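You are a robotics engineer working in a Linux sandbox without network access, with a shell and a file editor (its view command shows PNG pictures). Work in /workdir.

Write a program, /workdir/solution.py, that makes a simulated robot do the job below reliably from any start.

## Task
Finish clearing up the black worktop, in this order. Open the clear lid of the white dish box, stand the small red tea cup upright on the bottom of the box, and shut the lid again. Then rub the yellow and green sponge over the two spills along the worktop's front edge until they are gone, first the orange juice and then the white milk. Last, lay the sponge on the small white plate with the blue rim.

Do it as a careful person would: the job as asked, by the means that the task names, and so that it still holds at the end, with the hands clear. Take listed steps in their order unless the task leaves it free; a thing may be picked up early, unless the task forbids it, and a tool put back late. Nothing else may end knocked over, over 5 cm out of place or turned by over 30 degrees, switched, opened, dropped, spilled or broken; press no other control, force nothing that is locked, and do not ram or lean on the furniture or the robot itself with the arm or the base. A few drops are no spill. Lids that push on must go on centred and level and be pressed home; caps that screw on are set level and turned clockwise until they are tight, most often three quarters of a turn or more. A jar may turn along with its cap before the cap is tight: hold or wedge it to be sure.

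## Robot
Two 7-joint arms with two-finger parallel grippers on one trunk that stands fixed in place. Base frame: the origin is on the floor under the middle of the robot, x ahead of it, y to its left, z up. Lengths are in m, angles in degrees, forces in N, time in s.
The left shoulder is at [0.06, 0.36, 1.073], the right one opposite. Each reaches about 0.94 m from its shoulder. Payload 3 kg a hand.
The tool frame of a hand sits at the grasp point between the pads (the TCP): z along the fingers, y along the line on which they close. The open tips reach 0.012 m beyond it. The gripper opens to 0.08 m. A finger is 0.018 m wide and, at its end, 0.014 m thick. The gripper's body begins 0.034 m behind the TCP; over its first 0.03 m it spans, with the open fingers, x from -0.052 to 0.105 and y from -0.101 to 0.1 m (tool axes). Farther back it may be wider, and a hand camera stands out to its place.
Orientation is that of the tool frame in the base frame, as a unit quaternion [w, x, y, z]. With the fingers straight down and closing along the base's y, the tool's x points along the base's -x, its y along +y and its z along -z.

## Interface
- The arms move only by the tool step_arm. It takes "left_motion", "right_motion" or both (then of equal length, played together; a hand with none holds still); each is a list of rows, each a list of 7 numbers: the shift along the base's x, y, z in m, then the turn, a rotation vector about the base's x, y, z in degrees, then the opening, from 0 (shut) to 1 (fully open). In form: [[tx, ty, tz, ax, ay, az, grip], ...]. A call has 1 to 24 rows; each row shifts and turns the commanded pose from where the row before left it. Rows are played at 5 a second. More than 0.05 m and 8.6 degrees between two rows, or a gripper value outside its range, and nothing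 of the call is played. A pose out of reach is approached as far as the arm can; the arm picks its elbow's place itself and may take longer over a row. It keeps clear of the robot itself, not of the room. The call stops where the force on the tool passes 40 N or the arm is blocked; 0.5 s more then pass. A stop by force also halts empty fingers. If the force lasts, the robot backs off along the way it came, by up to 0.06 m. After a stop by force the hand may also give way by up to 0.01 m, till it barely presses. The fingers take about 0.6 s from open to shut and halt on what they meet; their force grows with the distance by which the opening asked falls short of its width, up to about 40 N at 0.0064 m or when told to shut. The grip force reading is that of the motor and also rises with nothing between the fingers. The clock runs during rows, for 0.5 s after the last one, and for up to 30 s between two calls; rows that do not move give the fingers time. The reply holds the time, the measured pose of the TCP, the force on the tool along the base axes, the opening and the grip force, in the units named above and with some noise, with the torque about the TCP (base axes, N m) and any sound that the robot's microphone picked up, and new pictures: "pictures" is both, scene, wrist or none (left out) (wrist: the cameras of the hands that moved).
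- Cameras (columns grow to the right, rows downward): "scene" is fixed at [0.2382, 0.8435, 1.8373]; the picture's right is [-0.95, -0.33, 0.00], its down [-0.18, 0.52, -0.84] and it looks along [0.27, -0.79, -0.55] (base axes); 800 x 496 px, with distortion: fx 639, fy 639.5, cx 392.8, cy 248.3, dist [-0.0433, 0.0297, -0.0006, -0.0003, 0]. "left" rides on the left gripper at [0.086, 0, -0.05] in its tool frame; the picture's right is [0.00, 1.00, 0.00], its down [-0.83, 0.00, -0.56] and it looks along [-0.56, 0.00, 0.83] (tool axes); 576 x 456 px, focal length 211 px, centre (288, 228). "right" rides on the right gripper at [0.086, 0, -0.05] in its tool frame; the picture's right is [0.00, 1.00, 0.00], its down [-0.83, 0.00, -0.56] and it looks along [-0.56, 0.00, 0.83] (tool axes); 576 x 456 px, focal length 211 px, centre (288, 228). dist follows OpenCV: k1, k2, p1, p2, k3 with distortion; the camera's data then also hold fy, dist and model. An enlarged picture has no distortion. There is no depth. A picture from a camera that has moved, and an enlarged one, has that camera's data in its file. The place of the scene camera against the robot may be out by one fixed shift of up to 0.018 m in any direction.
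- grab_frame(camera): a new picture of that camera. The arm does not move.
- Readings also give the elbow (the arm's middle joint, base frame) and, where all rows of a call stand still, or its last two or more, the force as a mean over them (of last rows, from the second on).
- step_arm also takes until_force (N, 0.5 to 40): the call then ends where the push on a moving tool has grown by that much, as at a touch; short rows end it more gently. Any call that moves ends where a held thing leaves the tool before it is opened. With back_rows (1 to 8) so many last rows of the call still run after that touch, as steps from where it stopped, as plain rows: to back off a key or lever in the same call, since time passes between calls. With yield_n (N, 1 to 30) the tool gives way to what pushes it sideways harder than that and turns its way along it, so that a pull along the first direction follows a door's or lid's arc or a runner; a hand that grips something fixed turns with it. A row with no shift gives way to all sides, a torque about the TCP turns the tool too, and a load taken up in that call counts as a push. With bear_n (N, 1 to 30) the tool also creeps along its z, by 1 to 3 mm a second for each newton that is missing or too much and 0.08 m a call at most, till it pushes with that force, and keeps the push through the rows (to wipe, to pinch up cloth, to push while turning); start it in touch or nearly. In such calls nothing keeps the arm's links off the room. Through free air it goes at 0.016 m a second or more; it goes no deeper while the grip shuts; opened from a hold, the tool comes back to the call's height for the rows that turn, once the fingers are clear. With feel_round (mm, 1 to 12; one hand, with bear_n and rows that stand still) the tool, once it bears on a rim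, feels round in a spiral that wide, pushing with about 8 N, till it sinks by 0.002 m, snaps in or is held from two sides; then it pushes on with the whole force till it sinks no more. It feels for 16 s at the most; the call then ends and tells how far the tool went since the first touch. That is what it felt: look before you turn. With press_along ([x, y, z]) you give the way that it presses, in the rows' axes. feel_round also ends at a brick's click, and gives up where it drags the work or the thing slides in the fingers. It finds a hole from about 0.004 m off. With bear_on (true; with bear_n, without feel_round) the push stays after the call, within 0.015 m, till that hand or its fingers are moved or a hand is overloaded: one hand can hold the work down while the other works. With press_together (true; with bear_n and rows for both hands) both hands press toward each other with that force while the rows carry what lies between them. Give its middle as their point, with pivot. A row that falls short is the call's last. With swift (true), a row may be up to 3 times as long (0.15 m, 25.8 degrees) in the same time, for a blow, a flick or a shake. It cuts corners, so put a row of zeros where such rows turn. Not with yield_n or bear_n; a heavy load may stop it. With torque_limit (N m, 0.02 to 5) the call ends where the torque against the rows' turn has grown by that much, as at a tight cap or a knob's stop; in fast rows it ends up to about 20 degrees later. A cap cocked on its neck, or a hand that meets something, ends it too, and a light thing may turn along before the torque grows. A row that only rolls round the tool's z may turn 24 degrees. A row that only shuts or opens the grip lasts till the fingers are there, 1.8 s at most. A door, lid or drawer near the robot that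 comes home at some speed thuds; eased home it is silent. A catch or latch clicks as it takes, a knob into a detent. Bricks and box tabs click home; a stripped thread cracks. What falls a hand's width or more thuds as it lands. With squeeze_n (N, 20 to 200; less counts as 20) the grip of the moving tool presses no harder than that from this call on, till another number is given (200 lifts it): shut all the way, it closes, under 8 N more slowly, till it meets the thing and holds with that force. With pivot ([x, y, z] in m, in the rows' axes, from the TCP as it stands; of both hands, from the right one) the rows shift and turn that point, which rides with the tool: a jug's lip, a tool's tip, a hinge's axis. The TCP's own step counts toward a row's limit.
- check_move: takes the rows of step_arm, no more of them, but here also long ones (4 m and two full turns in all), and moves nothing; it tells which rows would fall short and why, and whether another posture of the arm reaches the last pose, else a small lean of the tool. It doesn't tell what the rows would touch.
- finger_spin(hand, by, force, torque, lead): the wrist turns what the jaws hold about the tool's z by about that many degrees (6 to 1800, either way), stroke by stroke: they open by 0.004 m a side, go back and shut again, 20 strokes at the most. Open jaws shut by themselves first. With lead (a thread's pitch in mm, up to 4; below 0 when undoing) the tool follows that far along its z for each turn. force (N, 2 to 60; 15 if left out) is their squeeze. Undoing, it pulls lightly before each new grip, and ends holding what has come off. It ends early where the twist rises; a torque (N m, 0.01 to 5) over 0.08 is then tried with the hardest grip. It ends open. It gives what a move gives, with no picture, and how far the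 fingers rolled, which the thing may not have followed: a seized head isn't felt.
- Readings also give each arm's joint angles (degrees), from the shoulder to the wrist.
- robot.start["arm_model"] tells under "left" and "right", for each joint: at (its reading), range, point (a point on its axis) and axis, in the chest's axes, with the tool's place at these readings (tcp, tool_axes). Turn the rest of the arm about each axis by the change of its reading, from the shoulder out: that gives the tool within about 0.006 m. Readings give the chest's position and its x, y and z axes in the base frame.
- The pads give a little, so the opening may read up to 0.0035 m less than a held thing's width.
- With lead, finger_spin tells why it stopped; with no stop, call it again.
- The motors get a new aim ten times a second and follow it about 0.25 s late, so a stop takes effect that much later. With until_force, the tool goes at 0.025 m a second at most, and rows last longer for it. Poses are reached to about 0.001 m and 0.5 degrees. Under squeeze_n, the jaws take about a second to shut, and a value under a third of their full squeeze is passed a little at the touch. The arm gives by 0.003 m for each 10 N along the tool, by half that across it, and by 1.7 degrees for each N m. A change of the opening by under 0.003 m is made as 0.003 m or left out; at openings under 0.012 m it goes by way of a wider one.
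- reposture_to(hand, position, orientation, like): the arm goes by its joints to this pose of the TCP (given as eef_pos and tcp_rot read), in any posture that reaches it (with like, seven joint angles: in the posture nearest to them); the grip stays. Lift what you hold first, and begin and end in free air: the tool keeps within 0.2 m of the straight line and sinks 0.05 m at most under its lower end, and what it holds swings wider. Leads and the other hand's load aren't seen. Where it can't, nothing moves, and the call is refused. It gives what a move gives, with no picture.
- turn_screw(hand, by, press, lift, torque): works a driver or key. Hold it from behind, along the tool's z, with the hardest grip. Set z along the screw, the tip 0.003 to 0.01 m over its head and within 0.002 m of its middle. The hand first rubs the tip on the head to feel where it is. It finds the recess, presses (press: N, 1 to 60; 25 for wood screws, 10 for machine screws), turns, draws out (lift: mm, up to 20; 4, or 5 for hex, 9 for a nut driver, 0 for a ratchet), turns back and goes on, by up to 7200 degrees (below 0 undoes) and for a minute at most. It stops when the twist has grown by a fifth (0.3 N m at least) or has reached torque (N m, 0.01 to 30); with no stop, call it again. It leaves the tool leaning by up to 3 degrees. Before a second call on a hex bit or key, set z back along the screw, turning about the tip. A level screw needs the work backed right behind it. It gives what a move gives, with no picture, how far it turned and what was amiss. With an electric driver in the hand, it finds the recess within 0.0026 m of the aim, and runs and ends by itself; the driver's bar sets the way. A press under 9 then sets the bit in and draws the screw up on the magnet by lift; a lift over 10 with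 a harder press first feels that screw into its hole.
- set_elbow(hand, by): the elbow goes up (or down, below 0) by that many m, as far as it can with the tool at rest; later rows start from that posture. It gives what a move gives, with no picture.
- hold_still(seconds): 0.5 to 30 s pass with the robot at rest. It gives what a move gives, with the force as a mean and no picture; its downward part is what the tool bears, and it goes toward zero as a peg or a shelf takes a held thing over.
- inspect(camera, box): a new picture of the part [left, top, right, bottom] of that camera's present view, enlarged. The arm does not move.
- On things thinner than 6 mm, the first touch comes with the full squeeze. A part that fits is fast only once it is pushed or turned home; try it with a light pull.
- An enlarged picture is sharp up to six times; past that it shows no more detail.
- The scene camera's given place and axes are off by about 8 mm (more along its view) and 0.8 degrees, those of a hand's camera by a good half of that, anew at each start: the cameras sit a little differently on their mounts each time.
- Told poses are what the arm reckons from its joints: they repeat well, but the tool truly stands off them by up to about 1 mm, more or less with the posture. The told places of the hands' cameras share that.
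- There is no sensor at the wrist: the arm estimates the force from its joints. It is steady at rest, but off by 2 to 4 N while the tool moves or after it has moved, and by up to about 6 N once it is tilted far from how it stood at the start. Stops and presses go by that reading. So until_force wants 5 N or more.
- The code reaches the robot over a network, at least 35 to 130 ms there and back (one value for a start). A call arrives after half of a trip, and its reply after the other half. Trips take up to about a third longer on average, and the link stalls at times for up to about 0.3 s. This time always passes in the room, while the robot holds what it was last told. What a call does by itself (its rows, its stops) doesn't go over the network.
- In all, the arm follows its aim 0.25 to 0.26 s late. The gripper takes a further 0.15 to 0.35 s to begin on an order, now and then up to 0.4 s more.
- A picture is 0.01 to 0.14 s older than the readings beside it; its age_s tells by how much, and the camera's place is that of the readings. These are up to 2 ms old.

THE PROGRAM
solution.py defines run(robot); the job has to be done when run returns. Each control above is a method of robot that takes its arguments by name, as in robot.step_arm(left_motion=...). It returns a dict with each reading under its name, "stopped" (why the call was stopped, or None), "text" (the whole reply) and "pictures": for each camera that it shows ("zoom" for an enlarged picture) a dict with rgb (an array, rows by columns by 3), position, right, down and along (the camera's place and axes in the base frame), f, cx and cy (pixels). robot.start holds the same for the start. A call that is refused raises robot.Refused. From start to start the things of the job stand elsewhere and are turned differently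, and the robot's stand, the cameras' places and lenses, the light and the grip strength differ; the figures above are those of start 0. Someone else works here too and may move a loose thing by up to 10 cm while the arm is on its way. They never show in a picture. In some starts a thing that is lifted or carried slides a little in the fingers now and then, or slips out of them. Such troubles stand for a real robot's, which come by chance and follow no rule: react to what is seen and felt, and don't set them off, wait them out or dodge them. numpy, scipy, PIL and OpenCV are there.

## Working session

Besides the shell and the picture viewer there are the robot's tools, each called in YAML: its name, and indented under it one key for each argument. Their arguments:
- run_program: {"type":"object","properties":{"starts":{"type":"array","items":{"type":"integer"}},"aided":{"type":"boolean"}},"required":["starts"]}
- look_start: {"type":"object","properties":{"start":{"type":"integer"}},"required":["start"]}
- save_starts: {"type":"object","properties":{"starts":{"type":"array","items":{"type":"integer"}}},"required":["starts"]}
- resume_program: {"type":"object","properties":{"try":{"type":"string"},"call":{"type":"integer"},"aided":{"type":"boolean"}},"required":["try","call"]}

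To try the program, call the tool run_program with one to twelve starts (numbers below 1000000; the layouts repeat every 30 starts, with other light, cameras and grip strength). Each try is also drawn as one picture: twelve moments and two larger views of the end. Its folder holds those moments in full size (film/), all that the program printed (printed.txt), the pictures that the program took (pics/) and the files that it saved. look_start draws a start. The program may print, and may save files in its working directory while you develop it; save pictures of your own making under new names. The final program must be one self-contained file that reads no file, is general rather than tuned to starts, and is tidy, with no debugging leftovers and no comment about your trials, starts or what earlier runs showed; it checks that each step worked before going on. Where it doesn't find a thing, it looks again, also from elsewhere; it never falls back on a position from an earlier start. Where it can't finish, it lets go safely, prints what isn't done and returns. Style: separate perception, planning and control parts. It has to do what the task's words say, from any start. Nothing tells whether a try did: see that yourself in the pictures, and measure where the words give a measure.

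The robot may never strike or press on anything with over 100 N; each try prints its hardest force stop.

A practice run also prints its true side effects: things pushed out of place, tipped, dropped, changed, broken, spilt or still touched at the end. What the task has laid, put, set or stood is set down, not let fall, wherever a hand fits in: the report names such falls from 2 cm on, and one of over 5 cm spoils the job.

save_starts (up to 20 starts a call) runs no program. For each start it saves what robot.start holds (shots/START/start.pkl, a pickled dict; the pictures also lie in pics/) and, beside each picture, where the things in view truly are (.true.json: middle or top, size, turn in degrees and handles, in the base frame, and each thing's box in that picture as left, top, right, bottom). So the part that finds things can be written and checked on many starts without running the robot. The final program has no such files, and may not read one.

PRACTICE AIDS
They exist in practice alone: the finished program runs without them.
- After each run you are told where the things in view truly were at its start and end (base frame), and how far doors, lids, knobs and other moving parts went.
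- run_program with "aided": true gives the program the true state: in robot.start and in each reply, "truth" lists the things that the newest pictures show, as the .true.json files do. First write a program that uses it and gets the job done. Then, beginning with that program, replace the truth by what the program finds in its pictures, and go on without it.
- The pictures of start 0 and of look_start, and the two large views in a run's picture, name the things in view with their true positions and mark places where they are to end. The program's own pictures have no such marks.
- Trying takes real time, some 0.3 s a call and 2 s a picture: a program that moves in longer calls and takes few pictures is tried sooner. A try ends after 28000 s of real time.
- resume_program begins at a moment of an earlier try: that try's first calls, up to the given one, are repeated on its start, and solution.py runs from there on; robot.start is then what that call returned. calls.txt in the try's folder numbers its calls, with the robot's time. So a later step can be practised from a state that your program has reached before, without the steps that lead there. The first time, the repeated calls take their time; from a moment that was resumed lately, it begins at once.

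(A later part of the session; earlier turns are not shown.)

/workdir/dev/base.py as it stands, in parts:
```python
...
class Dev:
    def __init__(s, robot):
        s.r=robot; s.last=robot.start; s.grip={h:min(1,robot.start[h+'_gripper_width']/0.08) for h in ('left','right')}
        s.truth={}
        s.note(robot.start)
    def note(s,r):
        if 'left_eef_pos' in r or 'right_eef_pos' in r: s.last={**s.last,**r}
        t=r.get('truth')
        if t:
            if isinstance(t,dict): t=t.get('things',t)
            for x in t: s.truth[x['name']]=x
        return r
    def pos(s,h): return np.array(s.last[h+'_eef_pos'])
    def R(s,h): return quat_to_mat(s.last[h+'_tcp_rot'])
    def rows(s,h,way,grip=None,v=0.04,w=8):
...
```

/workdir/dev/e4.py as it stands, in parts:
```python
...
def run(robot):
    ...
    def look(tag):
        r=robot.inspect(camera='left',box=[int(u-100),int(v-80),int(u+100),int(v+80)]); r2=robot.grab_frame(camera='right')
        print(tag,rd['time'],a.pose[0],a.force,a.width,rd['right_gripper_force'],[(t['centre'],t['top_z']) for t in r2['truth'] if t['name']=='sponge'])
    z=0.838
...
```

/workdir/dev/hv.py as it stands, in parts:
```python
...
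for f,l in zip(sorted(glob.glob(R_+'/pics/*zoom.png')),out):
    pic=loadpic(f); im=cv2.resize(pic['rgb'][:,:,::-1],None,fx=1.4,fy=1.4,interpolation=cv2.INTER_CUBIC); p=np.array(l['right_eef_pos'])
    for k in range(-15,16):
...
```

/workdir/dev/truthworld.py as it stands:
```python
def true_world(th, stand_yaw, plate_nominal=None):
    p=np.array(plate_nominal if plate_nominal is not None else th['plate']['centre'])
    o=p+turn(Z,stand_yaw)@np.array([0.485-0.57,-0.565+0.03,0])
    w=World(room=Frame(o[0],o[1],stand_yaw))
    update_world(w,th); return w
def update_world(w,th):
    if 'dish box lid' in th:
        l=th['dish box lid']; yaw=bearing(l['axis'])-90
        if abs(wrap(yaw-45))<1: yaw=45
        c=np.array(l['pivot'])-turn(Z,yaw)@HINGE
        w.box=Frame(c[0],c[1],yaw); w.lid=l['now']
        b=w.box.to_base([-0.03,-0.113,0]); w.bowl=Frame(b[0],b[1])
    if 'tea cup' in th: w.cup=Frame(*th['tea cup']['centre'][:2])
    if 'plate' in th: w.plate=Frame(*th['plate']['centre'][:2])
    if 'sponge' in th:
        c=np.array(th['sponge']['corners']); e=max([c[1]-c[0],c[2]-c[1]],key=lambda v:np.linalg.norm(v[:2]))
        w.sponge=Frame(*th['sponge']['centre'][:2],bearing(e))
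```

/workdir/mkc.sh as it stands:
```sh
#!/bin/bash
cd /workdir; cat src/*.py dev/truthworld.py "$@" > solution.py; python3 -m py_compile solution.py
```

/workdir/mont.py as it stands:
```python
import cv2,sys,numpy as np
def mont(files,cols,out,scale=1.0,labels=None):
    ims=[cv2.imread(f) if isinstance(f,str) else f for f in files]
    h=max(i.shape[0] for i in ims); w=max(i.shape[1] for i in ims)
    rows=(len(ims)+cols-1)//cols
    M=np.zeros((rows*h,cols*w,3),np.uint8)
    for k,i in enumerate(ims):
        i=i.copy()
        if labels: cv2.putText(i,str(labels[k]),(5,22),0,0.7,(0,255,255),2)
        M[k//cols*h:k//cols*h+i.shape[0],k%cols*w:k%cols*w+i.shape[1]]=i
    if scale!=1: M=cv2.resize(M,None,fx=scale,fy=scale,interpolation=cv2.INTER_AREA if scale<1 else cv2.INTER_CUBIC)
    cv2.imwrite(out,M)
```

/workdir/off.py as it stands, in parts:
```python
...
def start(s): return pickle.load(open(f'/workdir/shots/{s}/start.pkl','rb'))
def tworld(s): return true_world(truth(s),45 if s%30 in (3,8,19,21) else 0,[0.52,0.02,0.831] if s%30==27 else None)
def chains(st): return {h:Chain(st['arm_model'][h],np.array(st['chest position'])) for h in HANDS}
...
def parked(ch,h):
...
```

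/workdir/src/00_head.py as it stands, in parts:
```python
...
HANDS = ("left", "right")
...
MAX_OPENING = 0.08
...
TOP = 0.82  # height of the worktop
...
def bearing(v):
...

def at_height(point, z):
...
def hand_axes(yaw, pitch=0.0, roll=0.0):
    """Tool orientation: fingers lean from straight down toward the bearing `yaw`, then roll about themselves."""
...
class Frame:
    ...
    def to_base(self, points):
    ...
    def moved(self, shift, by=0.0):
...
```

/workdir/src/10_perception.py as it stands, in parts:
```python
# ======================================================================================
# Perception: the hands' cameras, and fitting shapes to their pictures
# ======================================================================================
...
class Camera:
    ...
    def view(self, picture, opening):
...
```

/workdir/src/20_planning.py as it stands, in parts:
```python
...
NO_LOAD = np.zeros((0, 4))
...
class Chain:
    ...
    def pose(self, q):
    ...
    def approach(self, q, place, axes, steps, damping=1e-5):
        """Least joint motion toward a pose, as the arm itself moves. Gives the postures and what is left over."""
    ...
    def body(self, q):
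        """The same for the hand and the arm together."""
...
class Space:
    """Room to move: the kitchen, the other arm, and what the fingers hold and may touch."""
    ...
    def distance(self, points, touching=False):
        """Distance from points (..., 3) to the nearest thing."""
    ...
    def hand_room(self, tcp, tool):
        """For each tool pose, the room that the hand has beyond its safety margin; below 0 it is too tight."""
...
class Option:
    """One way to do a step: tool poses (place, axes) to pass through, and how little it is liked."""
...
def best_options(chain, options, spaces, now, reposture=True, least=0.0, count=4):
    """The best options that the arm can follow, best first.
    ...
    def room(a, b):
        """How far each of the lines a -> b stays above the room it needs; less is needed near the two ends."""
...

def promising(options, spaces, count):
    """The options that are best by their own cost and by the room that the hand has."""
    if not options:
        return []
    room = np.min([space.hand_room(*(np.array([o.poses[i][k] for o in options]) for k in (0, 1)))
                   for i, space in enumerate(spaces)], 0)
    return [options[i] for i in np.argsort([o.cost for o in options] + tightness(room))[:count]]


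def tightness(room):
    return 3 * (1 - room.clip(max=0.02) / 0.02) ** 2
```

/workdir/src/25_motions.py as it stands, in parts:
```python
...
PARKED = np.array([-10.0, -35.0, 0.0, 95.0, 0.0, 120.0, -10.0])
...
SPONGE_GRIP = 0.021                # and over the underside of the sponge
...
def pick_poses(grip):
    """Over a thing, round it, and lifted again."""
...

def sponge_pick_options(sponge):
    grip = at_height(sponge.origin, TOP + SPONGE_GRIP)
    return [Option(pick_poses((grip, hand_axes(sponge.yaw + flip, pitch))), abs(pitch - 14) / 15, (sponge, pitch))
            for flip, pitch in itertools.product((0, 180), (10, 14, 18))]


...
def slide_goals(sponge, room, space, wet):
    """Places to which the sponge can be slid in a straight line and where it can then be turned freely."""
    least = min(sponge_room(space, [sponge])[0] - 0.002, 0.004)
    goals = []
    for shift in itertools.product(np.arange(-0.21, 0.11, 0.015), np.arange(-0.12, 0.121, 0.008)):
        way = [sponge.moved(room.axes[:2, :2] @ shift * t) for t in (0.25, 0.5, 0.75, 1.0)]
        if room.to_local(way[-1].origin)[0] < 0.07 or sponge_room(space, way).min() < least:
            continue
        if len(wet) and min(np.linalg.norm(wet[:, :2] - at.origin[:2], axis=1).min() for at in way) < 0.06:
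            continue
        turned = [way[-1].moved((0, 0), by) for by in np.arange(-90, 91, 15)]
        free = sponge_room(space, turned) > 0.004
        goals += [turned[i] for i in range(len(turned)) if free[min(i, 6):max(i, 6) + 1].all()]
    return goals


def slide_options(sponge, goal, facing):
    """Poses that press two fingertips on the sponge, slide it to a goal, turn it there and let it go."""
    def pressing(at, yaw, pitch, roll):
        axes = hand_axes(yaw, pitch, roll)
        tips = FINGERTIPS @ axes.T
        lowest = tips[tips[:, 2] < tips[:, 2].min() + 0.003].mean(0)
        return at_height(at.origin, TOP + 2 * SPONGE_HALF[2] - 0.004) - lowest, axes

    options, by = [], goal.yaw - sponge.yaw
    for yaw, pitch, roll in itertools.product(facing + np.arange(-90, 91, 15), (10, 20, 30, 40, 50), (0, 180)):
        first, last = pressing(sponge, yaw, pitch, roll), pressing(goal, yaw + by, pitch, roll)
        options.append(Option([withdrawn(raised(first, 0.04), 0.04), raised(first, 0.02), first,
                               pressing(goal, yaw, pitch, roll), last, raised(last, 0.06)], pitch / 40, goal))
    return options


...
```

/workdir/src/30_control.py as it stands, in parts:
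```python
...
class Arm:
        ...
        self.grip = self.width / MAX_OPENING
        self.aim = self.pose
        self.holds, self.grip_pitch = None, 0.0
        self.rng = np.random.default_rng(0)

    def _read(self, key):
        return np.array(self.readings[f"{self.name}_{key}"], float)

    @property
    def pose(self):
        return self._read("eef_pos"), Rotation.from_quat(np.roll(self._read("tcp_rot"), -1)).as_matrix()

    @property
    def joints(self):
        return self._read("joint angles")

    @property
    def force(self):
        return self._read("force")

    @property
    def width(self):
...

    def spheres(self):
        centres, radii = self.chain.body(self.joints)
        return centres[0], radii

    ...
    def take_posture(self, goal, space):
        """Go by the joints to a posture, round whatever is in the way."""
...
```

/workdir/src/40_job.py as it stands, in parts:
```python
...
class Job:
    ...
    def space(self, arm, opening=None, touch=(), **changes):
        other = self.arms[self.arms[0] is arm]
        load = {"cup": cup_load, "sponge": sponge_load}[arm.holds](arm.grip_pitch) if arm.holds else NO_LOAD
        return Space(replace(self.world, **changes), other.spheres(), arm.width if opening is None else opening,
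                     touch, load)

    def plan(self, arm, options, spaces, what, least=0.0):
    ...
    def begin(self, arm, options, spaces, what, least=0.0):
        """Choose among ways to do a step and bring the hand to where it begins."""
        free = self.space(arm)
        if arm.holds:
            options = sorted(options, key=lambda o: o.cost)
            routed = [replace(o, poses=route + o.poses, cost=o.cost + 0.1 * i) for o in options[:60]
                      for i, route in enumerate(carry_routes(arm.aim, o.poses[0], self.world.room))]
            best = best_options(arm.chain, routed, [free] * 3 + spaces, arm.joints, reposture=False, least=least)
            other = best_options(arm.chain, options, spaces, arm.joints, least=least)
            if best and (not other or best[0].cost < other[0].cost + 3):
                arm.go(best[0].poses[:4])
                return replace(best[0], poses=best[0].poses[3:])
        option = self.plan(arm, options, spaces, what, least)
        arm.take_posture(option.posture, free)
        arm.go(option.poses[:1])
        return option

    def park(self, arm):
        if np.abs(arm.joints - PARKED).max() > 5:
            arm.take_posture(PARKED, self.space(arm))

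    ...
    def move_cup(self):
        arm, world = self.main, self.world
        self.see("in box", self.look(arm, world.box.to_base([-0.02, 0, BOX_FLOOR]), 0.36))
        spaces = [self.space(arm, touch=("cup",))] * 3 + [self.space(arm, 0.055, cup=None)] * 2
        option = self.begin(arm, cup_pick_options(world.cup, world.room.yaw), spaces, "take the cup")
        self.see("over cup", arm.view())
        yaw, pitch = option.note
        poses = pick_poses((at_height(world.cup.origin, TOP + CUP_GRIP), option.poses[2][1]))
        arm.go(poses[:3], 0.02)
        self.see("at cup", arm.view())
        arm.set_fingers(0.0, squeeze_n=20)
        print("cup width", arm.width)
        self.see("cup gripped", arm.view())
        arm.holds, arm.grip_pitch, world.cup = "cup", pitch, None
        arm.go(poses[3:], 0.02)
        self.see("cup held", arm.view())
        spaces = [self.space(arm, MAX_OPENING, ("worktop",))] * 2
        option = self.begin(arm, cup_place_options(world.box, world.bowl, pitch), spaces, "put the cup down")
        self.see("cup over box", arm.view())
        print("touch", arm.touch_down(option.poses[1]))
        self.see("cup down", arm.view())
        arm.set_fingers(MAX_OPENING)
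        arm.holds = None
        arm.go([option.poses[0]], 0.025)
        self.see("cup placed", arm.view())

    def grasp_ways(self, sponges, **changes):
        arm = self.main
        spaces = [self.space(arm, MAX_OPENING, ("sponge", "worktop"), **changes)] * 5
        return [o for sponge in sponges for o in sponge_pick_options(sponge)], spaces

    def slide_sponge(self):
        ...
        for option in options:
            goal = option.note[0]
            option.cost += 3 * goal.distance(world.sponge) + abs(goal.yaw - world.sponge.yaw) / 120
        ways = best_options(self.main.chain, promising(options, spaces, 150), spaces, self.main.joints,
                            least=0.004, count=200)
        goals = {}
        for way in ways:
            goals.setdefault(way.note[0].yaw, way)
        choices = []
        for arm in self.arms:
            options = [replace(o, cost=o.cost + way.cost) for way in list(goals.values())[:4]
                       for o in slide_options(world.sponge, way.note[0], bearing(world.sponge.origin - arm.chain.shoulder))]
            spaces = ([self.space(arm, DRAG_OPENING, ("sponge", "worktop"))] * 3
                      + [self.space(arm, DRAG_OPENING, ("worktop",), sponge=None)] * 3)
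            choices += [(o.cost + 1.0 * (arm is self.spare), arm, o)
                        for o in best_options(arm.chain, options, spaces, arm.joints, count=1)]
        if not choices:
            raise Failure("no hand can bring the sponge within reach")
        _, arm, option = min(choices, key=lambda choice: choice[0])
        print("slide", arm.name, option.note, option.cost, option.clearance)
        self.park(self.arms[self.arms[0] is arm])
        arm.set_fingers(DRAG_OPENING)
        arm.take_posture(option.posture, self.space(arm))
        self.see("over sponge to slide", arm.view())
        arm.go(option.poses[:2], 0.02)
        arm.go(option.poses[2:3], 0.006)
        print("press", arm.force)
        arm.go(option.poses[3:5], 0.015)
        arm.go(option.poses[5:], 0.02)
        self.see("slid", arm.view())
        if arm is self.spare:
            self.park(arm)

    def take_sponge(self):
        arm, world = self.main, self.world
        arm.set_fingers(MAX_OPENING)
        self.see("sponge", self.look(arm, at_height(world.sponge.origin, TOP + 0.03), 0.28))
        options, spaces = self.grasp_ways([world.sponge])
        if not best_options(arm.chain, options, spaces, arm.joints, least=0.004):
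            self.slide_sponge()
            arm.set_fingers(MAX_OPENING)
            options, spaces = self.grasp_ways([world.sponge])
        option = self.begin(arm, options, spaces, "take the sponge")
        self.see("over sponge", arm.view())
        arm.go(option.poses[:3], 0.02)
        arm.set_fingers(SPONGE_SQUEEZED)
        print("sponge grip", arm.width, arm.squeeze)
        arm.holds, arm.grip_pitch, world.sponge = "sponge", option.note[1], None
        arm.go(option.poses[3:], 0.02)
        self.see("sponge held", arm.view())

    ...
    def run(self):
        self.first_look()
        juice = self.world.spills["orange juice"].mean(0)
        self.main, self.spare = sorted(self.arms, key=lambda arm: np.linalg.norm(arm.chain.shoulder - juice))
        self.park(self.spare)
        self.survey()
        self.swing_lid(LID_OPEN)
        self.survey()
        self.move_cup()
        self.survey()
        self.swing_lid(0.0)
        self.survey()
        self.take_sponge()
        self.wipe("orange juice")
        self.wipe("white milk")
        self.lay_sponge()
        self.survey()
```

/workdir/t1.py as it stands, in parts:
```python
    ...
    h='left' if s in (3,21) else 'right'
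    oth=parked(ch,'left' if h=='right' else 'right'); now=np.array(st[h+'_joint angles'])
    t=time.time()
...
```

```bash
cd /workdir && python3 - <<'E'
s=open('src/20_planning.py').read()
old=s[s.index('def promising('):s.index('def tightness')]
s=s.replace(old,'')
open('src/20_planning.py','w').write(s)

s=open('src/25_motions.py').read()
s=s.replace('''def sponge_pick_options(sponge):
    grip = at_height(sponge.origin, TOP + SPONGE_GRIP)
    return [Option(pick_poses((grip, hand_axes(sponge.yaw + flip, pitch))), abs(pitch - 14) / 15, (sponge, pitch))
            for flip, pitch in itertools.product((0, 180), (10, 14, 18))]
''','''def sponge_pick_options(sponge, pitches=(10, 14, 18)):
    grip = at_height(sponge.origin, TOP + SPONGE_GRIP)
    return [Option(pick_poses((grip, hand_axes(sponge.yaw + flip, pitch))), abs(pitch - 14) / 15, (flip, pitch))
            for flip, pitch in itertools.product((0, 180), pitches)]
''')
s=s.replace('''def slide_options(''','''def handy_goals(chain, sponge, goals, space, now):
    """Of the places to which the sponge may be slid, the few at which an arm takes it best, each with its cost."""
    by_heading = {}
    for goal in goals:
        for option in sponge_pick_options(goal, (14,)):
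            cost = 3 * goal.distance(sponge) + abs(goal.yaw - sponge.yaw) / 120
            by_heading.setdefault((goal.yaw, option.note), []).append(replace(option, cost=cost, note=goal))
    promising = []
    for options in by_heading.values():
        tcp, tool = (np.array([o.poses[2][k] for o in options]) for k in (0, 1))
        stretch = np.linalg.norm(tcp - 0.21 * tool[..., 2] - chain.shoulder, axis=1)
        cost = [o.cost for o in options] + tightness(space.hand_room(tcp, tool)) + 15 * (stretch - 0.66).clip(0)
        promising += [options[i] for i in np.argsort(cost)[:6]]
    best = {}
    for option in best_options(chain, promising, [space] * 5, now, least=0.004, count=300):
        best.setdefault(option.note.yaw, (option.note, option.cost))
    return list(best.values())[:4]


def slide_options(''')
s=s.replace("np.arange(-0.21, 0.11, 0.015), np.arange(-0.12, 0.121, 0.008)","np.arange(-0.26, 0.11, 0.02), np.arange(-0.12, 0.121, 0.008)")
open('src/25_motions.py','w').write(s)

s=open('src/40_job.py').read()
old=s[s.index('    def grasp_ways('):s.index('        choices = []')]
s=s.replace(old,'''    def grasp_ways(self, sponges):
        return sponge_pick_options(sponges[0]), [self.space(self.main, MAX_OPENING, ("sponge", "worktop"))] * 5

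    def slide_sponge(self):
        world = self.world
        bare = self.space(self.main, MAX_OPENING, ("worktop",), sponge=None)
        wet = np.concatenate([np.zeros((0, 3)), *world.spills.values()])
        goals = handy_goals(self.main.chain, world.sponge, slide_goals(world.sponge, world.room, bare, wet), bare,
                            self.main.joints)
''')
s=s.replace('''            options = [replace(o, cost=o.cost + way.cost) for way in list(goals.values())[:4]
                       for o in slide_options(world.sponge, way.note[0], bearing(world.sponge.origin - arm.chain.shoulder))]''','''            options = [replace(o, cost=o.cost + cost) for goal, cost in goals
                       for o in slide_options(world.sponge, goal, bearing(world.sponge.origin - arm.chain.shoulder))]''')
s=s.replace('''        self.see("slid", arm.view())''','''        world.sponge = option.note
        self.see("slid", arm.view())''')
open('src/40_job.py','w').write(s)
E
cat > fake.py <<'E'
from off import *
import sys,io,contextlib
class Fake:
    class Refused(Exception): pass
    def __init__(s,n):
        s.start=start(n); s.ch=chains(s.start); s.q={h:np.array(s.start[h+'_joint angles'],float) for h in HANDS}; s.w={h:0.08 for h in HANDS}; s.t=0
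        s.cmd={h:s.ch[h].pose(s.q[h]) for h in HANDS}; s.start.update(s.reply()); s.worst=0
    def reply(s):
        r={'stopped':None,'time':s.t}
        for h in HANDS:
            p,R=s.ch[h].pose(s.q[h])
            r.update({h+'_eef_pos':p,h+'_tcp_rot':np.roll(Rotation.from_matrix(R).as_quat(),1),h+'_joint angles':s.q[h].copy(),h+'_force':np.zeros(3),h+'_gripper_width':s.w[h],h+'_gripper_force':8})
        return r
    def step_arm(s,until_force=None,**k):
        for h in HANDS:
            rows=k.get(h+'_motion',[])
            if until_force: rows=rows[:len(rows)//2]
            for r in rows:
                p,R=s.cmd[h]; s.cmd[h]=p+r[:3],Rotation.from_rotvec(np.radians(r[3:6])).as_matrix()@R; s.w[h]=r[6]*0.08; s.t+=0.2
                if k.get('squeeze_n'): s.w[h]=0.052
                elif getattr(s,'cup',0) and r[6]==0: s.w[h]=0.052
                s.q[h]=s.ch[h].approach(s.q[h][None],s.cmd[h][0],s.cmd[h][1][None],3)[0][0]
        if k.get('squeeze_n'): s.cup=1
        if rows and rows[-1][6]>0.9: s.cup=0
        s.t+=0.5; r=s.reply()
        if until_force: r['stopped']='the force on the tool changed by as much as was asked'
        return r
    def reposture_to(s,hand,position,orientation,like):
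        s.t+=1+np.abs(s.q[hand]-like).max()/40; s.q[hand]=np.array(like); s.cmd[hand]=s.ch[hand].pose(s.q[hand]); return s.reply()
    def grab_frame(s,camera): return {'pictures':s.start['pictures']}
    def hold_still(s,seconds): s.t+=seconds; return s.reply()
class Dry(Job):
    def first_look(s):
        s.world=w=tworld(s.n)
        K=lambda x,y: w.room.to_base([x-0.485,y+0.565,TOP])
        disc=[(x,y) for x in np.arange(-0.05,0.051,0.005) for y in np.arange(-0.05,0.051,0.005) if x*x+y*y<0.052**2]
        w.spills={'orange juice':np.array([K(0.55+x,-0.40+y) for x,y in disc]),'white milk':np.array([K(0.55+x,-0.18+y) for x,y in disc])}
    def see(s,tag,view): s.tag=tag; s.robot.cup=getattr(s.robot,'cup',0) and tag!='cup down'
if __name__=='__main__':
    for n in map(int,sys.argv[1:]):
        j=Dry(Fake(n)); j.n=n; t=time.time(); buf=io.StringIO()
        try:
            with contextlib.redirect_stdout(buf): j.run()
            res='ok'
        except Failure as e: res=f'FAIL after {j.tag}: {e}'
        print(n,res,'sim',round(j.robot.t),'cpu',round(time.time()-t),[l[:150] for l in buf.getvalue().replace('np.float64','').split('\n') if l.startswith(('slide','wipe'))],flush=True)
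E
export OMP_NUM_THREADS=1; (python3 fake.py $(seq 0 14) > /tmp/f1.txt 2>&1 &  python3 fake.py $(seq 15 29) > /tmp/f2.txt 2>&1; wait); cat /tmp/f1.txt /tmp/f2.txt | sed -E 's/([0-9]\.[0-9]{3})[0-9]+/\1/g'
```

```text
0 ok sim 201 cpu 15 ['slide right Frame(x=(0.735), y=(-0.014), yaw=(-223.712)) 2.564 0.017', 'wipe (0, (0.0)) 1.346 0.015', 'wipe (0, (0.0)) 2.650 0.001']
1 ok sim 210 cpu 13 ['slide right Frame(x=(0.607), y=(0.041), yaw=(-123.215)) 3.742 0.013', 'wipe (-15, (0.0)) 2.834 0.013', 'wipe (0, (0.0)) 3.156 0.001']
2 ok sim 203 cpu 11 ['slide right Frame(x=(0.620), y=(-0.018), yaw=(129.289)) 3.758 0.008', 'wipe (-15, (0.0)) 2.364 0.013', 'wipe (0, (0.0)) 3.033 0.001']
3 ok sim 199 cpu 9 ['wipe (0, (0.0)) 1.460 0.015', 'wipe (-15, (0.0)) 3.487 0.001']
4 ok sim 201 cpu 14 ['slide right Frame(x=(0.627), y=(0.035), yaw=(138.434)) 2.549 0.018', 'wipe (-15, (0.0)) 2.163 0.013', 'wipe (0, (0.0)) 2.769 0.001']
5 ok sim 213 cpu 11 ['slide right Frame(x=(0.651), y=(-0.016), yaw=(-131.565)) 2.678 0.021', 'wipe (0, (0.0)) 1.732 0.015', 'wipe (0, (0.0)) 2.649 0.001']
6 ok sim 208 cpu 10 ['slide right Frame(x=(0.611), y=(0.035), yaw=(45.0)) 2.713 0.017', 'wipe (-15, (0.0)) 2.792 0.013', 'wipe (0, (0.0)) 3.159 0.001']
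7 ok sim 215 cpu 9 ['slide right Frame(x=(0.627), y=(-0.008), yaw=(-140.449)) 2.246 0.017', 'wipe (15, (0.0)) 2.937 0.013', 'wipe (-15, (0.0)) 3.676 0.001']
8 ok sim 195 cpu 9 ['wipe (0, (0.0)) 1.444 0.015', 'wipe (-15, (0.0)) 3.327 0.001']
9 FAIL after survey: the right arm has no way to swing the lid sim 9 cpu 1 []
10 ok sim 182 cpu 12 ['wipe (0, (0.0)) 2.710 0.004', 'wipe (0, (0.0)) 2.671 0.001']
11 ok sim 202 cpu 10 ['slide right Frame(x=(0.728), y=(0.009), yaw=(111.447)) 4.341 0.005', 'wipe (0, (0.0)) 1.546 0.014', 'wipe (0, (0.0)) 2.766 0.001']
12 ok sim 216 cpu 11 ['slide right Frame(x=(0.665), y=(0.031), yaw=(-130.954)) 5.970 0.004', 'wipe (0, (0.0)) 1.840 0.015', 'wipe (0, (0.0)) 2.648 0.001']
13 ok sim 203 cpu 8 ['slide right Frame(x=(0.578), y=(0.032), yaw=(-229.066)) 2.672 0.016', 'wipe (-30, (0.0)) 4.334 0.007', 'wipe (0, (0.0)) 4.415 0.001']
14 ok sim 201 cpu 10 ['slide right Frame(x=(0.619), y=(0.040), yaw=(-224.363)) 2.880 0.020', 'wipe (-15, (0.0)) 2.137 0.013', 'wipe (0, (0.0)) 2.797 0.001']
15 ok sim 218 cpu 15 ['slide right Frame(x=(0.666), y=(0.037), yaw=(-141.297)) 5.829 0.004', 'wipe (0, (0.0)) 1.832 0.015', 'wipe (0, (0.0)) 2.648 0.001']
16 ok sim 213 cpu 13 ['slide right Frame(x=(0.642), y=(0.038), yaw=(-144.145)) 3.211 0.014', 'wipe (-15, (0.0)) 2.823 0.013', 'wipe (0, (0.0)) 3.157 0.001']
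17 FAIL after sponge: no hand can bring the sponge within reach sim 94 cpu 7 []
18 ok sim 196 cpu 11 ['slide right Frame(x=(0.634), y=(0.037), yaw=(-218.589)) 2.584 0.018', 'wipe (-15, (0.0)) 2.169 0.012', 'wipe (0, (0.0)) 2.813 0.001']
19 ok sim 200 cpu 10 ['wipe (0, (0.0)) 1.491 0.015', 'wipe (-15, (0.0)) 3.327 0.001']
20 ok sim 200 cpu 11 ['slide right Frame(x=(0.674), y=(0.037), yaw=(-228.439)) 2.530 0.019', 'wipe (-15, (0.0)) 1.388 0.013', 'wipe (0, (0.0)) 2.723 0.001']
21 ok sim 203 cpu 13 ['slide left Frame(x=(0.521), y=(0.561), yaw=(-189.743)) 1.604 0.026', 'wipe (0, (0.0)) 1.339 0.015', 'wipe (-15, (0.0)) 3.328 0.001']
22 ok sim 189 cpu 8 ['wipe (-30, (0.0)) 4.205 0.007', 'wipe (0, (0.0)) 4.287 0.001']
23 ok sim 194 cpu 10 ['slide right Frame(x=(0.676), y=(-0.015), yaw=(139.053)) 2.673 0.011', 'wipe (-15, (0.0)) 2.380 0.012', 'wipe (0, (0.0)) 2.763 0.001']
24 ok sim 216 cpu 11 ['slide right Frame(x=(0.666), y=(0.027), yaw=(-123.838)) 2.798 0.017', 'wipe (0, (0.0)) 1.847 0.015', 'wipe (0, (0.0)) 2.648 0.001']
25 FAIL after cup held: the right arm has no way to put the cup down sim 44 cpu 3 []
26 ok sim 203 cpu 9 ['slide right Frame(x=(0.615), y=(0.040), yaw=(-219.863)) 2.996 0.021', 'wipe (-15, (0.0)) 2.143 0.013', 'wipe (0, (0.0)) 2.798 0.001']
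27 ok sim 211 cpu 12 ['slide right Frame(x=(0.642), y=(0.042), yaw=(39.673)) 3.346 0.018', 'wipe (0, (0.0)) 1.714 0.015', 'wipe (0, (0.0)) 2.697 0.001']
28 ok sim 211 cpu 12 ['slide right Frame(x=(0.651), y=(0.036), yaw=(47.544)) 3.571 0.014', 'wipe (0, (0.0)) 1.802 0.015', 'wipe (0, (0.0)) 2.648 0.001']
29 ok sim 209 cpu 13 ['slide right Frame(x=(0.655), y=(0.038), yaw=(-134.981)) 2.751 0.026', 'wipe (0, (0.0)) 1.814 0.015', 'wipe (0, (0.0)) 2.648 0.001']
```

```bash
cd /workdir && python3 - <<'E'
s=open('src/40_job.py').read()
s=s.replace('''        other = self.arms[self.arms[0] is arm]
        load = {"cup": cup_load, "sponge": sponge_load}[arm.holds](arm.grip_pitch) if arm.holds else NO_LOAD
        return Space(replace(self.world, **changes), other.spheres(), arm.width if opening is None else opening,
                     touch, load)
''','''        """The room that an arm has while the other one is parked."""
        return Space(replace(self.world, **changes), self.other(arm).spheres(PARKED),
                     arm.width if opening is None else opening, touch, arm.load)

    def other(self, arm):
        return self.arms[self.arms[0] is arm]
''')
s=s.replace('''            arm.take_posture(PARKED, self.space(arm))''','''            other = self.other(arm)
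            arm.take_posture(PARKED, Space(self.world, other.spheres(other.joints), arm.width, load=arm.load))''')
s=s.replace('''        free = self.space(arm)
''','''        self.park(self.other(arm))
        free = self.space(arm)
''')
s=s.replace("self.park(self.arms[self.arms[0] is arm])","self.park(self.other(arm))")
s=s.replace('''        if not best_options(arm.chain, options, spaces, arm.joints, least=0.004):
''','''        while not best_options(arm.chain, options, spaces, arm.joints, least=0.004):
''')
open('src/40_job.py','w').write(s)
s=open('src/30_control.py').read()
s=s.replace('''    def spheres(self):
        centres, radii = self.chain.body(self.joints)''','''    @property
    def load(self):
        return {"cup": cup_load, "sponge": sponge_load}[self.holds](self.grip_pitch) if self.holds else NO_LOAD

    def spheres(self, posture):
        centres, radii = self.chain.body(posture)''')
open('src/30_control.py','w').write(s)
s=open('src/25_motions.py').read()
s=s.replace('''    return list(best.values())[:4]
''','''    handy = list(best.values())[:4]
    for goal, cost in handy[:1]:  # and steps on the way there, in case one slide cannot do it all
        if goal.distance(sponge) > 0.05:
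            handy += [(sponge.moved((goal.origin - sponge.origin) * part), cost + 4 - 2 * part) for part in (0.5, 1.0)]
    return handy
''')
open('src/25_motions.py','w').write(s)
E
export OMP_NUM_THREADS=1; (python3 fake.py 0 1 11 12 > /tmp/f1.txt 2>&1 &  python3 fake.py 15 17 23 28 > /tmp/f2.txt 2>&1; wait); cat /tmp/f1.txt /tmp/f2.txt | sed -E 's/([0-9]\.[0-9]{3})[0-9]+/\1/g'; ./mkc.sh dev/collect.py
```

```text
0 ok sim 201 cpu 10 ['slide right Frame(x=(0.735), y=(-0.014), yaw=(-223.712)) 2.564 0.017', 'wipe (0, (0.0)) 1.346 0.015', 'wipe (0, (0.0)) 2.650 0.001']
1 ok sim 213 cpu 10 ['slide left Frame(x=(0.627), y=(0.033), yaw=(-48.215)) 2.216 0.016', 'wipe (-15, (0.0)) 2.215 0.012', 'wipe (0, (0.0)) 2.767 0.001']
11 ok sim 209 cpu 11 ['slide left Frame(x=(0.728), y=(0.025), yaw=(126.447)) 1.635 0.028', 'wipe (0, (0.0)) 1.120 0.015', 'wipe (0, (0.0)) 2.716 0.001']
12 ok sim 212 cpu 10 ['slide left Frame(x=(0.665), y=(0.039), yaw=(-220.954)) 3.420 0.012', 'wipe (-15, (0.0)) 1.394 0.013', 'wipe (0, (0.0)) 2.727 0.001']
15 ok sim 221 cpu 11 ['slide left Frame(x=(0.666), y=(0.029), yaw=(-231.297)) 3.492 0.011', 'wipe (-15, (0.0)) 1.465 0.013', 'wipe (0, (0.0)) 2.737 0.001']
17 ok sim 223 cpu 11 ['slide right Frame(x=(0.724), y=(-0.017), yaw=-108.232) 7.418 0.004', 'slide right Frame(x=(0.704), y=(-0.009), yaw=(-138.232)) 3.144 0.022', 'wipe (0, (0.0)) 1.778 0.015', 'wipe (0, (0.0)) 2.648 0.001']
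23 ok sim 194 cpu 10 ['slide right Frame(x=(0.676), y=(-0.015), yaw=(139.053)) 2.673 0.011', 'wipe (-15, (0.0)) 2.380 0.012', 'wipe (0, (0.0)) 2.763 0.001']
28 ok sim 213 cpu 11 ['slide left Frame(x=(0.670), y=(0.036), yaw=(137.544)) 2.179 0.019', 'wipe (-15, (0.0)) 1.926 0.011', 'wipe (0, (0.0)) 2.746 0.001']
```

run_program:
  starts: [12,13,3,17]
  aided: true

```text
start 12: the program ran to its end; ended at 257 s after 136 calls; force stops 0; side effects: none; picture: runs/018_start12/film.png
truly, at the start (base frame, m): dish box lid middle [0.737, -0.285, 1.081], turned to -0.0 degrees (shut 0.0, open 80.0); tea cup middle [0.499, -0.24, 0.842], turned -90.0 degrees; dish box top [0.74, -0.285, 0.825], turned -90.0 degrees; sponge middle [0.826, 0.015, 0.836]; plate middle [0.52, 0.02, 0.831], turned -90.0 degrees; cooker hood fan switch middle [0.552, 0.195, 1.559], slid to -0.0 (shut 0.0, open 0.014); cooker hood light switch middle [0.552, 0.235, 1.559], slid to -0.0 (shut 0.0, open 0.014)
truly, at the end (base frame, m): dish box lid middle [0.737, -0.285, 1.081], turned to -0.0 degrees (shut 0.0, open 80.0); tea cup middle [0.761, -0.244, 0.847], turned 176.0 degrees; dish box top [0.74, -0.285, 0.825], turned -90.0 degrees; sponge middle [0.52, 0.019, 0.844]; plate middle [0.52, 0.02, 0.831], turned -90.0 degrees; cooker hood light switch middle [0.552, 0.235, 1.559], slid to -0.0 (shut 0.0, open 0.014); cooker hood fan switch middle [0.552, 0.195, 1.559], slid to -0.0 (shut 0.0, open 0.014)
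truly, parts that move: dish box lid turns from 0 (shut) to 80 (open) degrees: -0 at the start, -0 to 76.5 on the way, -0 at the end; cooker hood fan switch slides from 0 (shut) to 14 (open) mm: -0 at the start, -0 to -0 on the way, -0 at the end; cooker hood light switch slides from 0 (shut) to 14 (open) mm: -0 at the start, -0 to -0 on the way, -0 at the end; dish cupboard door turns from 0 (shut) to 88 (open) degrees: 0 at the start, 0 to 0 on the way, 0 at the end; bowl cupboard door turns from 0 (shut) to 92 (open) degrees: 0 at the start, 0 to 0 on the way, 0 at the end; gas hob right knob turns from 0 (shut) to 160 (open) degrees: 0 at the start, 0 to 0 on the way, 0 at the end; cup cupboard door turns from 0 (shut) to 92 (open) degrees: 0 at the start, 0 to 0 on the way, 0 at the end; gas hob left knob turns from 0 (shut) to 160 (open) degrees: 0 at the start, 0 to 0 on the way, 0 at the end
or [ 0.9069 -0.5763  0.2548] cpu 4
       {'name': 'tea cup', 'centre': [0.494, -0.242, 0.922], 'size': [0.06, 0.06, 0.045], 'yaw': -91.0, 'tilt': 0, 'foot_top_z': [0.899, 0.944]}
62.2 cup over box lid 76.5 aim error [ 1.0807 -0.2652 -0.1792] cpu 5
       {'name': 'tea cup', 'centre': [0.761, -0.244, 1.04], 'size': [0.06, 0.06, 0.045], 'yaw': 179.0, 'tilt': 0, 'foot_top_z': [1.017, 1.062]}
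touch -9.999999999998899e-05
66.5 cup down lid 76.5 aim error [ 0.3505 -0.5067  0.8208] cpu 5
       {'name': 'tea cup', 'centre': [0.761, -0.244, 0.849], 'size': [0.06, 0.06, 0.045], 'yaw': 176.0, 'tilt': 1, 'foot_top_z': [0.826, 0.872]}
70.3 cup placed lid 76.5 aim error [-0.3194 -0.8322  0.2843] cpu 5
       {'name': 'tea cup', 'centre': [0.761, -0.244, 0.847], 'size': [0.06, 0.06, 0.045], 'yaw': 176.0, 'tilt': 0, 'foot_top_z': [0.825, 0.87]}
76.3 survey lid 76.5 aim error [-0.1758 -0.9558  0.0544] cpu 5
85.4 tab lid 76.5 aim error [ 0.2556 -1.0765 -0.5381] cpu 6
lid force [-1.9 -6.4 10.3]
99.1 tab after lid -0.0 aim error [-0.7992 -0.8856 -1.4808] cpu 7
105.5 survey lid -0.0 aim error [ 0.3867 -0.7555 -0.3619] cpu 7
112.7 sponge lid -0.0 aim error [ 0.6598 -0.1538 -0.3196] cpu 7
slide left Frame(x=np.float64(0.6659999999999999), y=np.float64(0.03900000000000013), yaw=np.float64(-220.95406264339834)) 3.4218450826463083 0.012768352210521696
127.6 over sponge to slide lid -0.0 aim error [-0.4663  0.4427  0.9929] cpu 9
press [-1.1  0.2  4.8]
138.2 slid lid -0.0 aim error [0.1076 1.0234 0.884 ] cpu 9
156.7 over sponge lid -0.0 aim error [ 0.0231 -0.8139  0.3262] cpu 10
sponge grip 0.038 8.2
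163.1 sponge held lid -0.0 aim error [-0.5505 -0.4946 -0.2041] cpu 10
wipe (0, np.float64(0.0)) 1.7307700161357158 0.011527681827545166
touch -0.0011999999999999789
None [-2.   1.7  4.5]
185.8 wiped orange juice lid -0.0 aim error [-1.5562 -2.1215 -1.5022] cpu 11
201.6 dried orange juice lid -0.0 aim error [-1.3756 -1.7753 -1.7908] cpu 11
wipe (0, np.float64(0.0)) 2.580696092232347 0.0014696498309825865
touch -0.0009000000000000119
None [-0.4  0.7  5.8]
221.8 wiped white milk lid -0.0 aim error [-0.6597 -2.7207 -1.8258] cpu 13
237.6 dried white milk lid -0.0 aim error [-0.6274 -2.7117 -1.7461] cpu 13
241.2 plate lid -0.0 aim error [-0.0283 -2.6855 -1.2979] cpu 14
242.8 over plate lid -0.0 aim error [-0.2509 -2.9892 -1.5281] cpu 14
touch -0.0039000000000000146
250.3 laid lid -0.0 aim error [-0.4437 -1.3783 -0.5329] cpu 14
257.0 survey lid -0.0 aim error [-0.2132 -0.023   0.0392] cpu 14

start 13: the program ran to its end; ended at 231 s after 128 calls; force stops 0; side effects: none; picture: runs/018_start13/film.png
truly, at the start (base frame, m): dish box lid middle [0.637, -0.285, 1.081], turned to -0.0 degrees (shut 0.0, open 80.0); tea cup middle [0.414, -0.251, 0.842], turned 98.0 degrees; dish box top [0.64, -0.285, 0.825], turned -90.0 degrees; sponge middle [0.599, 0.04, 0.836]; plate middle [0.42, 0.02, 0.831], turned -90.0 degrees
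truly, at the end (base frame, m): dish box lid middle [0.637, -0.285, 1.081], turned to -0.0 degrees (shut 0.0, open 80.0); tea cup middle [0.659, -0.245, 0.847], turned 53.0 degrees; dish box top [0.64, -0.285, 0.825], turned -90.0 degrees; sponge middle [0.421, 0.018, 0.844]; plate middle [0.42, 0.019, 0.831], turned -90.0 degrees
truly, parts that move: dish box lid turns from 0 (shut) to 80 (open) degrees: -0 at the start, -0 to 76.4 on the way, -0 at the end; cooker hood grease filter turns from 0 (shut) to 80 (open) degrees: 0 at the start, 0 to 0 on the way, 0 at the end; dish cupboard door turns from 0 (shut) to 88 (open) degrees: 0 at the start, 0 to 0 on the way, 0 at the end; bowl cupboard door turns from 0 (shut) to 92 (open) degrees: 0 at the start, 0 to 0 on the way, 0 at the end; gas hob right knob turns from 0 (shut) to 160 (open) degrees: 0 at the start, 0 to 0 on the way, 0 at the end
 {'name': 'tea cup', 'centre': [0.658, -0.245, 1.04], 'size': [0.06, 0.06, 0.045], 'yaw': 54.0, 'tilt': 0, 'foot_top_z': [1.017, 1.062]}
touch 0.00040000000000006697
68.4 cup down lid 76.4 aim error [-0.8864 -0.1607  0.0395] cpu 4
       {'name': 'tea cup', 'centre': [0.659, -0.245, 0.847], 'size': [0.06, 0.06, 0.045], 'yaw': 53.0, 'tilt': 0, 'foot_top_z': [0.825, 0.87]}
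72.2 cup placed lid 76.4 aim error [-0.4227  0.0447  0.7599] cpu 4
       {'name': 'tea cup', 'centre': [0.659, -0.245, 0.847], 'size': [0.06, 0.06, 0.045], 'yaw': 53.0, 'tilt': 0, 'foot_top_z': [0.825, 0.87]}
78.2 survey lid 76.4 aim error [-1.4277  0.2703  0.076 ] cpu 4
87.5 tab lid 76.4 aim error [-0.794  -0.4064 -0.4473] cpu 6
lid force [-0.2  1.7  5.7]
101.2 tab after lid -0.0 aim error [-1.1173  0.1024  0.2013] cpu 6
106.8 survey lid -0.0 aim error [-0.8085 -0.196  -0.1385] cpu 6
115.3 sponge lid -0.0 aim error [-1.0181 -0.3536  0.4676] cpu 6
slide right Frame(x=np.float64(0.5789999999999998), y=np.float64(0.032000000000000105), yaw=np.float64(-229.0661832142442)) 2.679808498750199 0.016098306119441987
124.7 over sponge to slide lid -0.0 aim error [-0.9555 -0.5504 -0.3146] cpu 8
press [-1.4  0.4  5.1]
132.1 slid lid -0.0 aim error [-1.3966  0.184   0.0049] cpu 8
139.7 over sponge lid -0.0 aim error [-1.1884  0.2398  0.0953] cpu 8
sponge grip 0.0377 7.6
146.5 sponge held lid -0.0 aim error [-1.4658  0.367   0.1864] cpu 8
wipe (-30, np.float64(0.0)) 4.144949859992736 0.007078603446483613
touch -0.0016999999999999238
   STOP step_arm stopped in row 2 (right hand): the arm was blocked (arm near the robot's body); the commanded pose is now the measured one
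stopped in row 2 (right hand): the arm was blocked (arm near the robot's body); the commanded pose is now the measured one [-1.   0.1  0.3]
160.2 wiped orange juice lid -0.0 aim error [-0.7445 -0.5329 -0.1164] cpu 9
176.0 dried orange juice lid -0.0 aim error [-0.843  -0.3215 -0.1344] cpu 9
wipe (0, np.float64(0.0)) 4.424984549261004 0.0014696461086909866
touch -0.0026999999999999247
None [-1.5  4.1  4.1]
195.9 wiped white milk lid -0.0 aim error [-1.6165 -3.0254 -2.1033] cpu 11
211.7 dried white milk lid -0.0 aim error [-1.5118 -2.7157 -2.29  ] cpu 11
215.2 plate lid -0.0 aim error [-1.1524 -1.8301 -2.5826] cpu 12
216.9 over plate lid -0.0 aim error [-1.3182 -2.1472 -2.5262] cpu 12
touch -0.005800000000000027
224.1 laid lid -0.0 aim error [-1.0103 -0.7808  0.1045] cpu 12
230.7 survey lid -0.0 aim error [-1.5751 -0.4763 -0.0012] cpu 12

start 3: the program ran to its end; ended at 122 s after 81 calls; force stops 0; side effects: dish box lid is still touched; picture: runs/018_start3/film.png
truly, at the start (base frame, m): dish box lid middle [0.758, 0.355, 1.081], turned to -0.0 degrees (shut 0.0, open 80.0); tea cup middle [0.561, 0.197, 0.842], turned -138.0 degrees; dish box top [0.76, 0.357, 0.825], turned -45.0 degrees; sponge middle [0.547, 0.579, 0.836]; plate middle [0.389, 0.417, 0.831], turned -45.0 degrees; cooker hood fan switch middle [0.288, 0.564, 1.559], slid to -0.0 (shut 0.0, open 0.014); cooker hood light switch middle [0.26, 0.592, 1.559], slid to -0.0 (shut 0.0, open 0.014)
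truly, at the end (base frame, m): dish box lid middle [0.759, 0.354, 1.081], turned to -0.0 degrees (shut 0.0, open 80.0); tea cup middle [0.704, 0.412, 0.847], turned -81.0 degrees; sponge middle [0.547, 0.579, 0.836]; plate middle [0.389, 0.417, 0.831], turned -45.0 degrees; dish box middle [0.761, 0.356, 0.904], turned -45.0 degrees; noodle bowl middle [0.819, 0.256, 0.864], turned -45.0 degrees
truly, parts that move: dish box lid turns from 0 (shut) to 80 (open) degrees: -0 at the start, -0 to 76.4 on the way, -0 at the end; cooker hood fan switch slides from 0 (shut) to 14 (open) mm: -0 at the start, -0 to -0 on the way, -0 at the end; cooker hood light switch slides from 0 (shut) to 14 (open) mm: -0 at the start, -0 to -0 on the way, -0 at the end; dish cupboard door turns from 0 (shut) to 88 (open) degrees: 0 at the start, 0 to 0 on the way, 0 at the end; bowl cupboard door turns from 0 (shut) to 92 (open) degrees: 0 at the start, 0 to 0 on the way, 0 at the end; gas hob right knob turns from 0 (shut) to 160 (open) degrees: 0 at the start, 0 to 0 on the way, 0 at the end
99  1.292 ] cpu 5
       {'name': 'tea cup', 'centre': [0.561, 0.197, 0.842], 'size': [0.06, 0.06, 0.045], 'yaw': -138.0, 'tilt': 0, 'foot_top_z': [0.82, 0.865]}
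cup width 0.0518
51.6 cup gripped lid 76.4 aim error [-0.8855  0.2582  1.392 ] cpu 5
       {'name': 'tea cup', 'centre': [0.561, 0.196, 0.842], 'size': [0.06, 0.06, 0.045], 'yaw': -140.0, 'tilt': 0, 'foot_top_z': [0.82, 0.865]}
53.3 cup held lid 76.4 aim error [-1.3079  0.394   1.5856] cpu 5
       {'name': 'tea cup', 'centre': [0.555, 0.195, 0.922], 'size': [0.06, 0.06, 0.045], 'yaw': -140.0, 'tilt': 0, 'foot_top_z': [0.899, 0.944]}
59.9 cup over box lid 76.4 aim error [-0.5882  0.6768  0.9445] cpu 6
       {'name': 'tea cup', 'centre': [0.704, 0.414, 1.04], 'size': [0.06, 0.06, 0.045], 'yaw': -80.0, 'tilt': 0, 'foot_top_z': [1.017, 1.062]}
touch -0.0004999999999999449
64.2 cup down lid 76.4 aim error [-0.6541  0.0249  1.1991] cpu 6
       {'name': 'tea cup', 'centre': [0.704, 0.414, 0.849], 'size': [0.06, 0.06, 0.045], 'yaw': -81.0, 'tilt': 0, 'foot_top_z': [0.826, 0.872]}
67.9 cup placed lid 76.4 aim error [-1.4316 -0.1416  1.5599] cpu 6
       {'name': 'tea cup', 'centre': [0.704, 0.413, 0.847], 'size': [0.06, 0.06, 0.045], 'yaw': -81.0, 'tilt': 0, 'foot_top_z': [0.825, 0.87]}
72.9 survey lid 76.4 aim error [-1.1916  0.3176  0.3729] cpu 6
85.9 tab lid 76.4 aim error [-1.0789  0.7322  0.3342] cpu 8
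lid force [1.6 1.  5.5]
99.4 tab after lid -0.0 aim error [-0.7769  0.6854 -0.3526] cpu 8
105.2 survey lid -0.0 aim error [-0.765   0.4427  1.0837] cpu 8
110.3 sponge lid -0.0 aim error [-0.3727  0.517   1.3816] cpu 8
119.6 over sponge lid -0.0 aim error [-0.5758  0.639   0.5579] cpu 9
   STOP step_arm stopped in row 5 (left hand): the arm was blocked; the commanded pose is now the measured one
FAILED the left hand did not arrive: stopped in row 5 (left hand): the arm was blocked; the commanded pose is now the measured one
Traceback (most recent call last):
  File "solution.py", line 1246, in run
    try: job.run()
         ~~~~~~~^^
  File "solution.py", line 1186, in run
    self.take_sponge()
    ~~~~~~~~~~~~~~~~^^
  File "solution.py", line 1136, in take_sponge
    arm.go(option.poses[:3], 0.02)
    ~~~~~~^^^^^^^^^^^^^^^^^^^^^^^^
  File "solution.py", line 942, in go
    raise Failure(f"the {self.name} hand did not arrive: {stopped or 'it fell short'}")
<run_path>.Failure: the left hand did not arrive: stopped in row 5 (left hand): the arm was blocked; the commanded pose is now the measured one

start 17: the program ran to its end; ended at 258 s after 146 calls; force stops 2, the hardest at 40 N; side effects: none; picture: runs/018_start17/film.png
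truly, at the start (base frame, m): dish box lid middle [0.787, -0.335, 1.081], turned to -0.0 degrees (shut 0.0, open 80.0); tea cup middle [0.549, -0.29, 0.842], turned -90.0 degrees; dish box top [0.79, -0.335, 0.825], turned -90.0 degrees; sponge middle [0.865, -0.026, 0.836]; plate middle [0.57, -0.03, 0.831], turned -90.0 degrees; cooker hood fan switch middle [0.602, 0.145, 1.559], slid to -0.0 (shut 0.0, open 0.014); cooker hood light switch middle [0.602, 0.185, 1.559], slid to -0.0 (shut 0.0, open 0.014)
truly, at the end (base frame, m): dish box lid middle [0.787, -0.335, 1.081], turned to -0.0 degrees (shut 0.0, open 80.0); tea cup middle [0.81, -0.296, 0.847], turned 178.0 degrees; dish box top [0.79, -0.335, 0.825], turned -90.0 degrees; sponge middle [0.57, -0.029, 0.844]; plate middle [0.57, -0.029, 0.831], turned -90.0 degrees
truly, parts that move: dish box lid turns from 0 (shut) to 80 (open) degrees: -0 at the start, -0 to 76.5 on the way, -0 at the end; cooker hood fan switch slides from 0 (shut) to 14 (open) mm: -0 at the start, -0 to -0 on the way, -0 at the end; cooker hood light switch slides from 0 (shut) to 14 (open) mm: -0 at the start, -0 to -0 on the way, -0 at the end; dish cupboard door turns from 0 (shut) to 88 (open) degrees: 0 at the start, 0 to 0 on the way, 0 at the end; bowl cupboard door turns from 0 (shut) to 92 (open) degrees: 0 at the start, 0 to 0 on the way, 0 at the end; gas hob right knob turns from 0 (shut) to 160 (open) degrees: 0 at the start, 0 to 0 on the way, 0 at the end; gas hob left knob turns from 0 (shut) to 160 (open) degrees: 0 at the start, 0 to 0 on the way, 0 at the end
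[-1.1617  0.5118  0.217 ] cpu 7
slide right Frame(x=np.float64(0.7249999999999999), y=np.float64(-0.01799999999999988), yaw=-108.23249108070384) 7.314422403749389 0.004770914077758816
123.6 over sponge to slide lid -0.0 aim error [-1.9771  0.129  -0.2773] cpu 9
press [ 0.5 -0.7  4.6]
   MOVED sponge 0.004 Frame(x=np.float64(0.7249999999999999), y=np.float64(-0.01799999999999988), yaw=-108.23249108070384) Frame(x=0.729, y=-0.019, yaw=-108.23249108070377)
130.4 slid lid -0.0 aim error [-1.2751  0.664   0.0457] cpu 9
slide left Frame(x=np.float64(0.7289999999999999), y=np.float64(-0.034999999999999906), yaw=np.float64(-63.23249108070377)) 2.402788581377843 0.019292657256126406
149.1 over sponge to slide lid -0.0 aim error [ 0.6432 -0.0185  0.9155] cpu 10
press [ 0.4 -1.7  5.5]
155.9 slid lid -0.0 aim error [0.533  0.7995 1.1288] cpu 10
170.8 over sponge lid -0.0 aim error [-0.7802  0.401  -0.1946] cpu 11
sponge grip 0.0387 7.4
177.3 sponge held lid -0.0 aim error [-1.4276  0.8429  0.1054] cpu 11
wipe (0, np.float64(0.0)) 1.3334996386235638 0.01482902105152607
touch -0.0018000000000000238
   STOP step_arm stopped in row 11 (right hand): the force on the tool passed its limit at 40 N (the readings are from after the stop); the commanded pose is now the measured one
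stopped in row 11 (right hand): the force on the tool passed its limit at 40 N (the readings are from after the stop); the commanded pose is now the measured one [-0.3  1.9  3.5]
196.6 wiped orange juice lid -0.0 aim error [-1.7926  0.4963 -0.8518] cpu 12
212.3 dried orange juice lid -0.0 aim error [-1.4926  0.9587 -0.9518] cpu 12
wipe (0, np.float64(0.0)) 2.638181284650418 0.001469645626171601
touch -0.0031999999999999806
   STOP step_arm stopped in row 8 (right hand): the force on the tool passed its limit at 40 N (the readings are from after the stop); the commanded pose is now the measured one
stopped in row 8 (right hand): the force on the tool passed its limit at 40 N (the readings are from after the stop); the commanded pose is now the measured one [0.6 1.1 2. ]
224.8 wiped white milk lid -0.0 aim error [-1.4375  0.6675 -1.5999] cpu 14
240.4 dried white milk lid -0.0 aim error [-1.1912  0.5682 -1.4895] cpu 14
243.9 plate lid -0.0 aim error [-0.6368  0.8069 -0.8175] cpu 15
245.4 over plate lid -0.0 aim error [-0.8182  0.7244 -0.6352] cpu 15
touch -0.005900000000000016
252.7 laid lid -0.0 aim error [-1.8044 -0.2985 -0.8055] cpu 15
258.0 survey lid -0.0 aim error [-1.2514 -0.0784 -0.0126] cpu 15
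```

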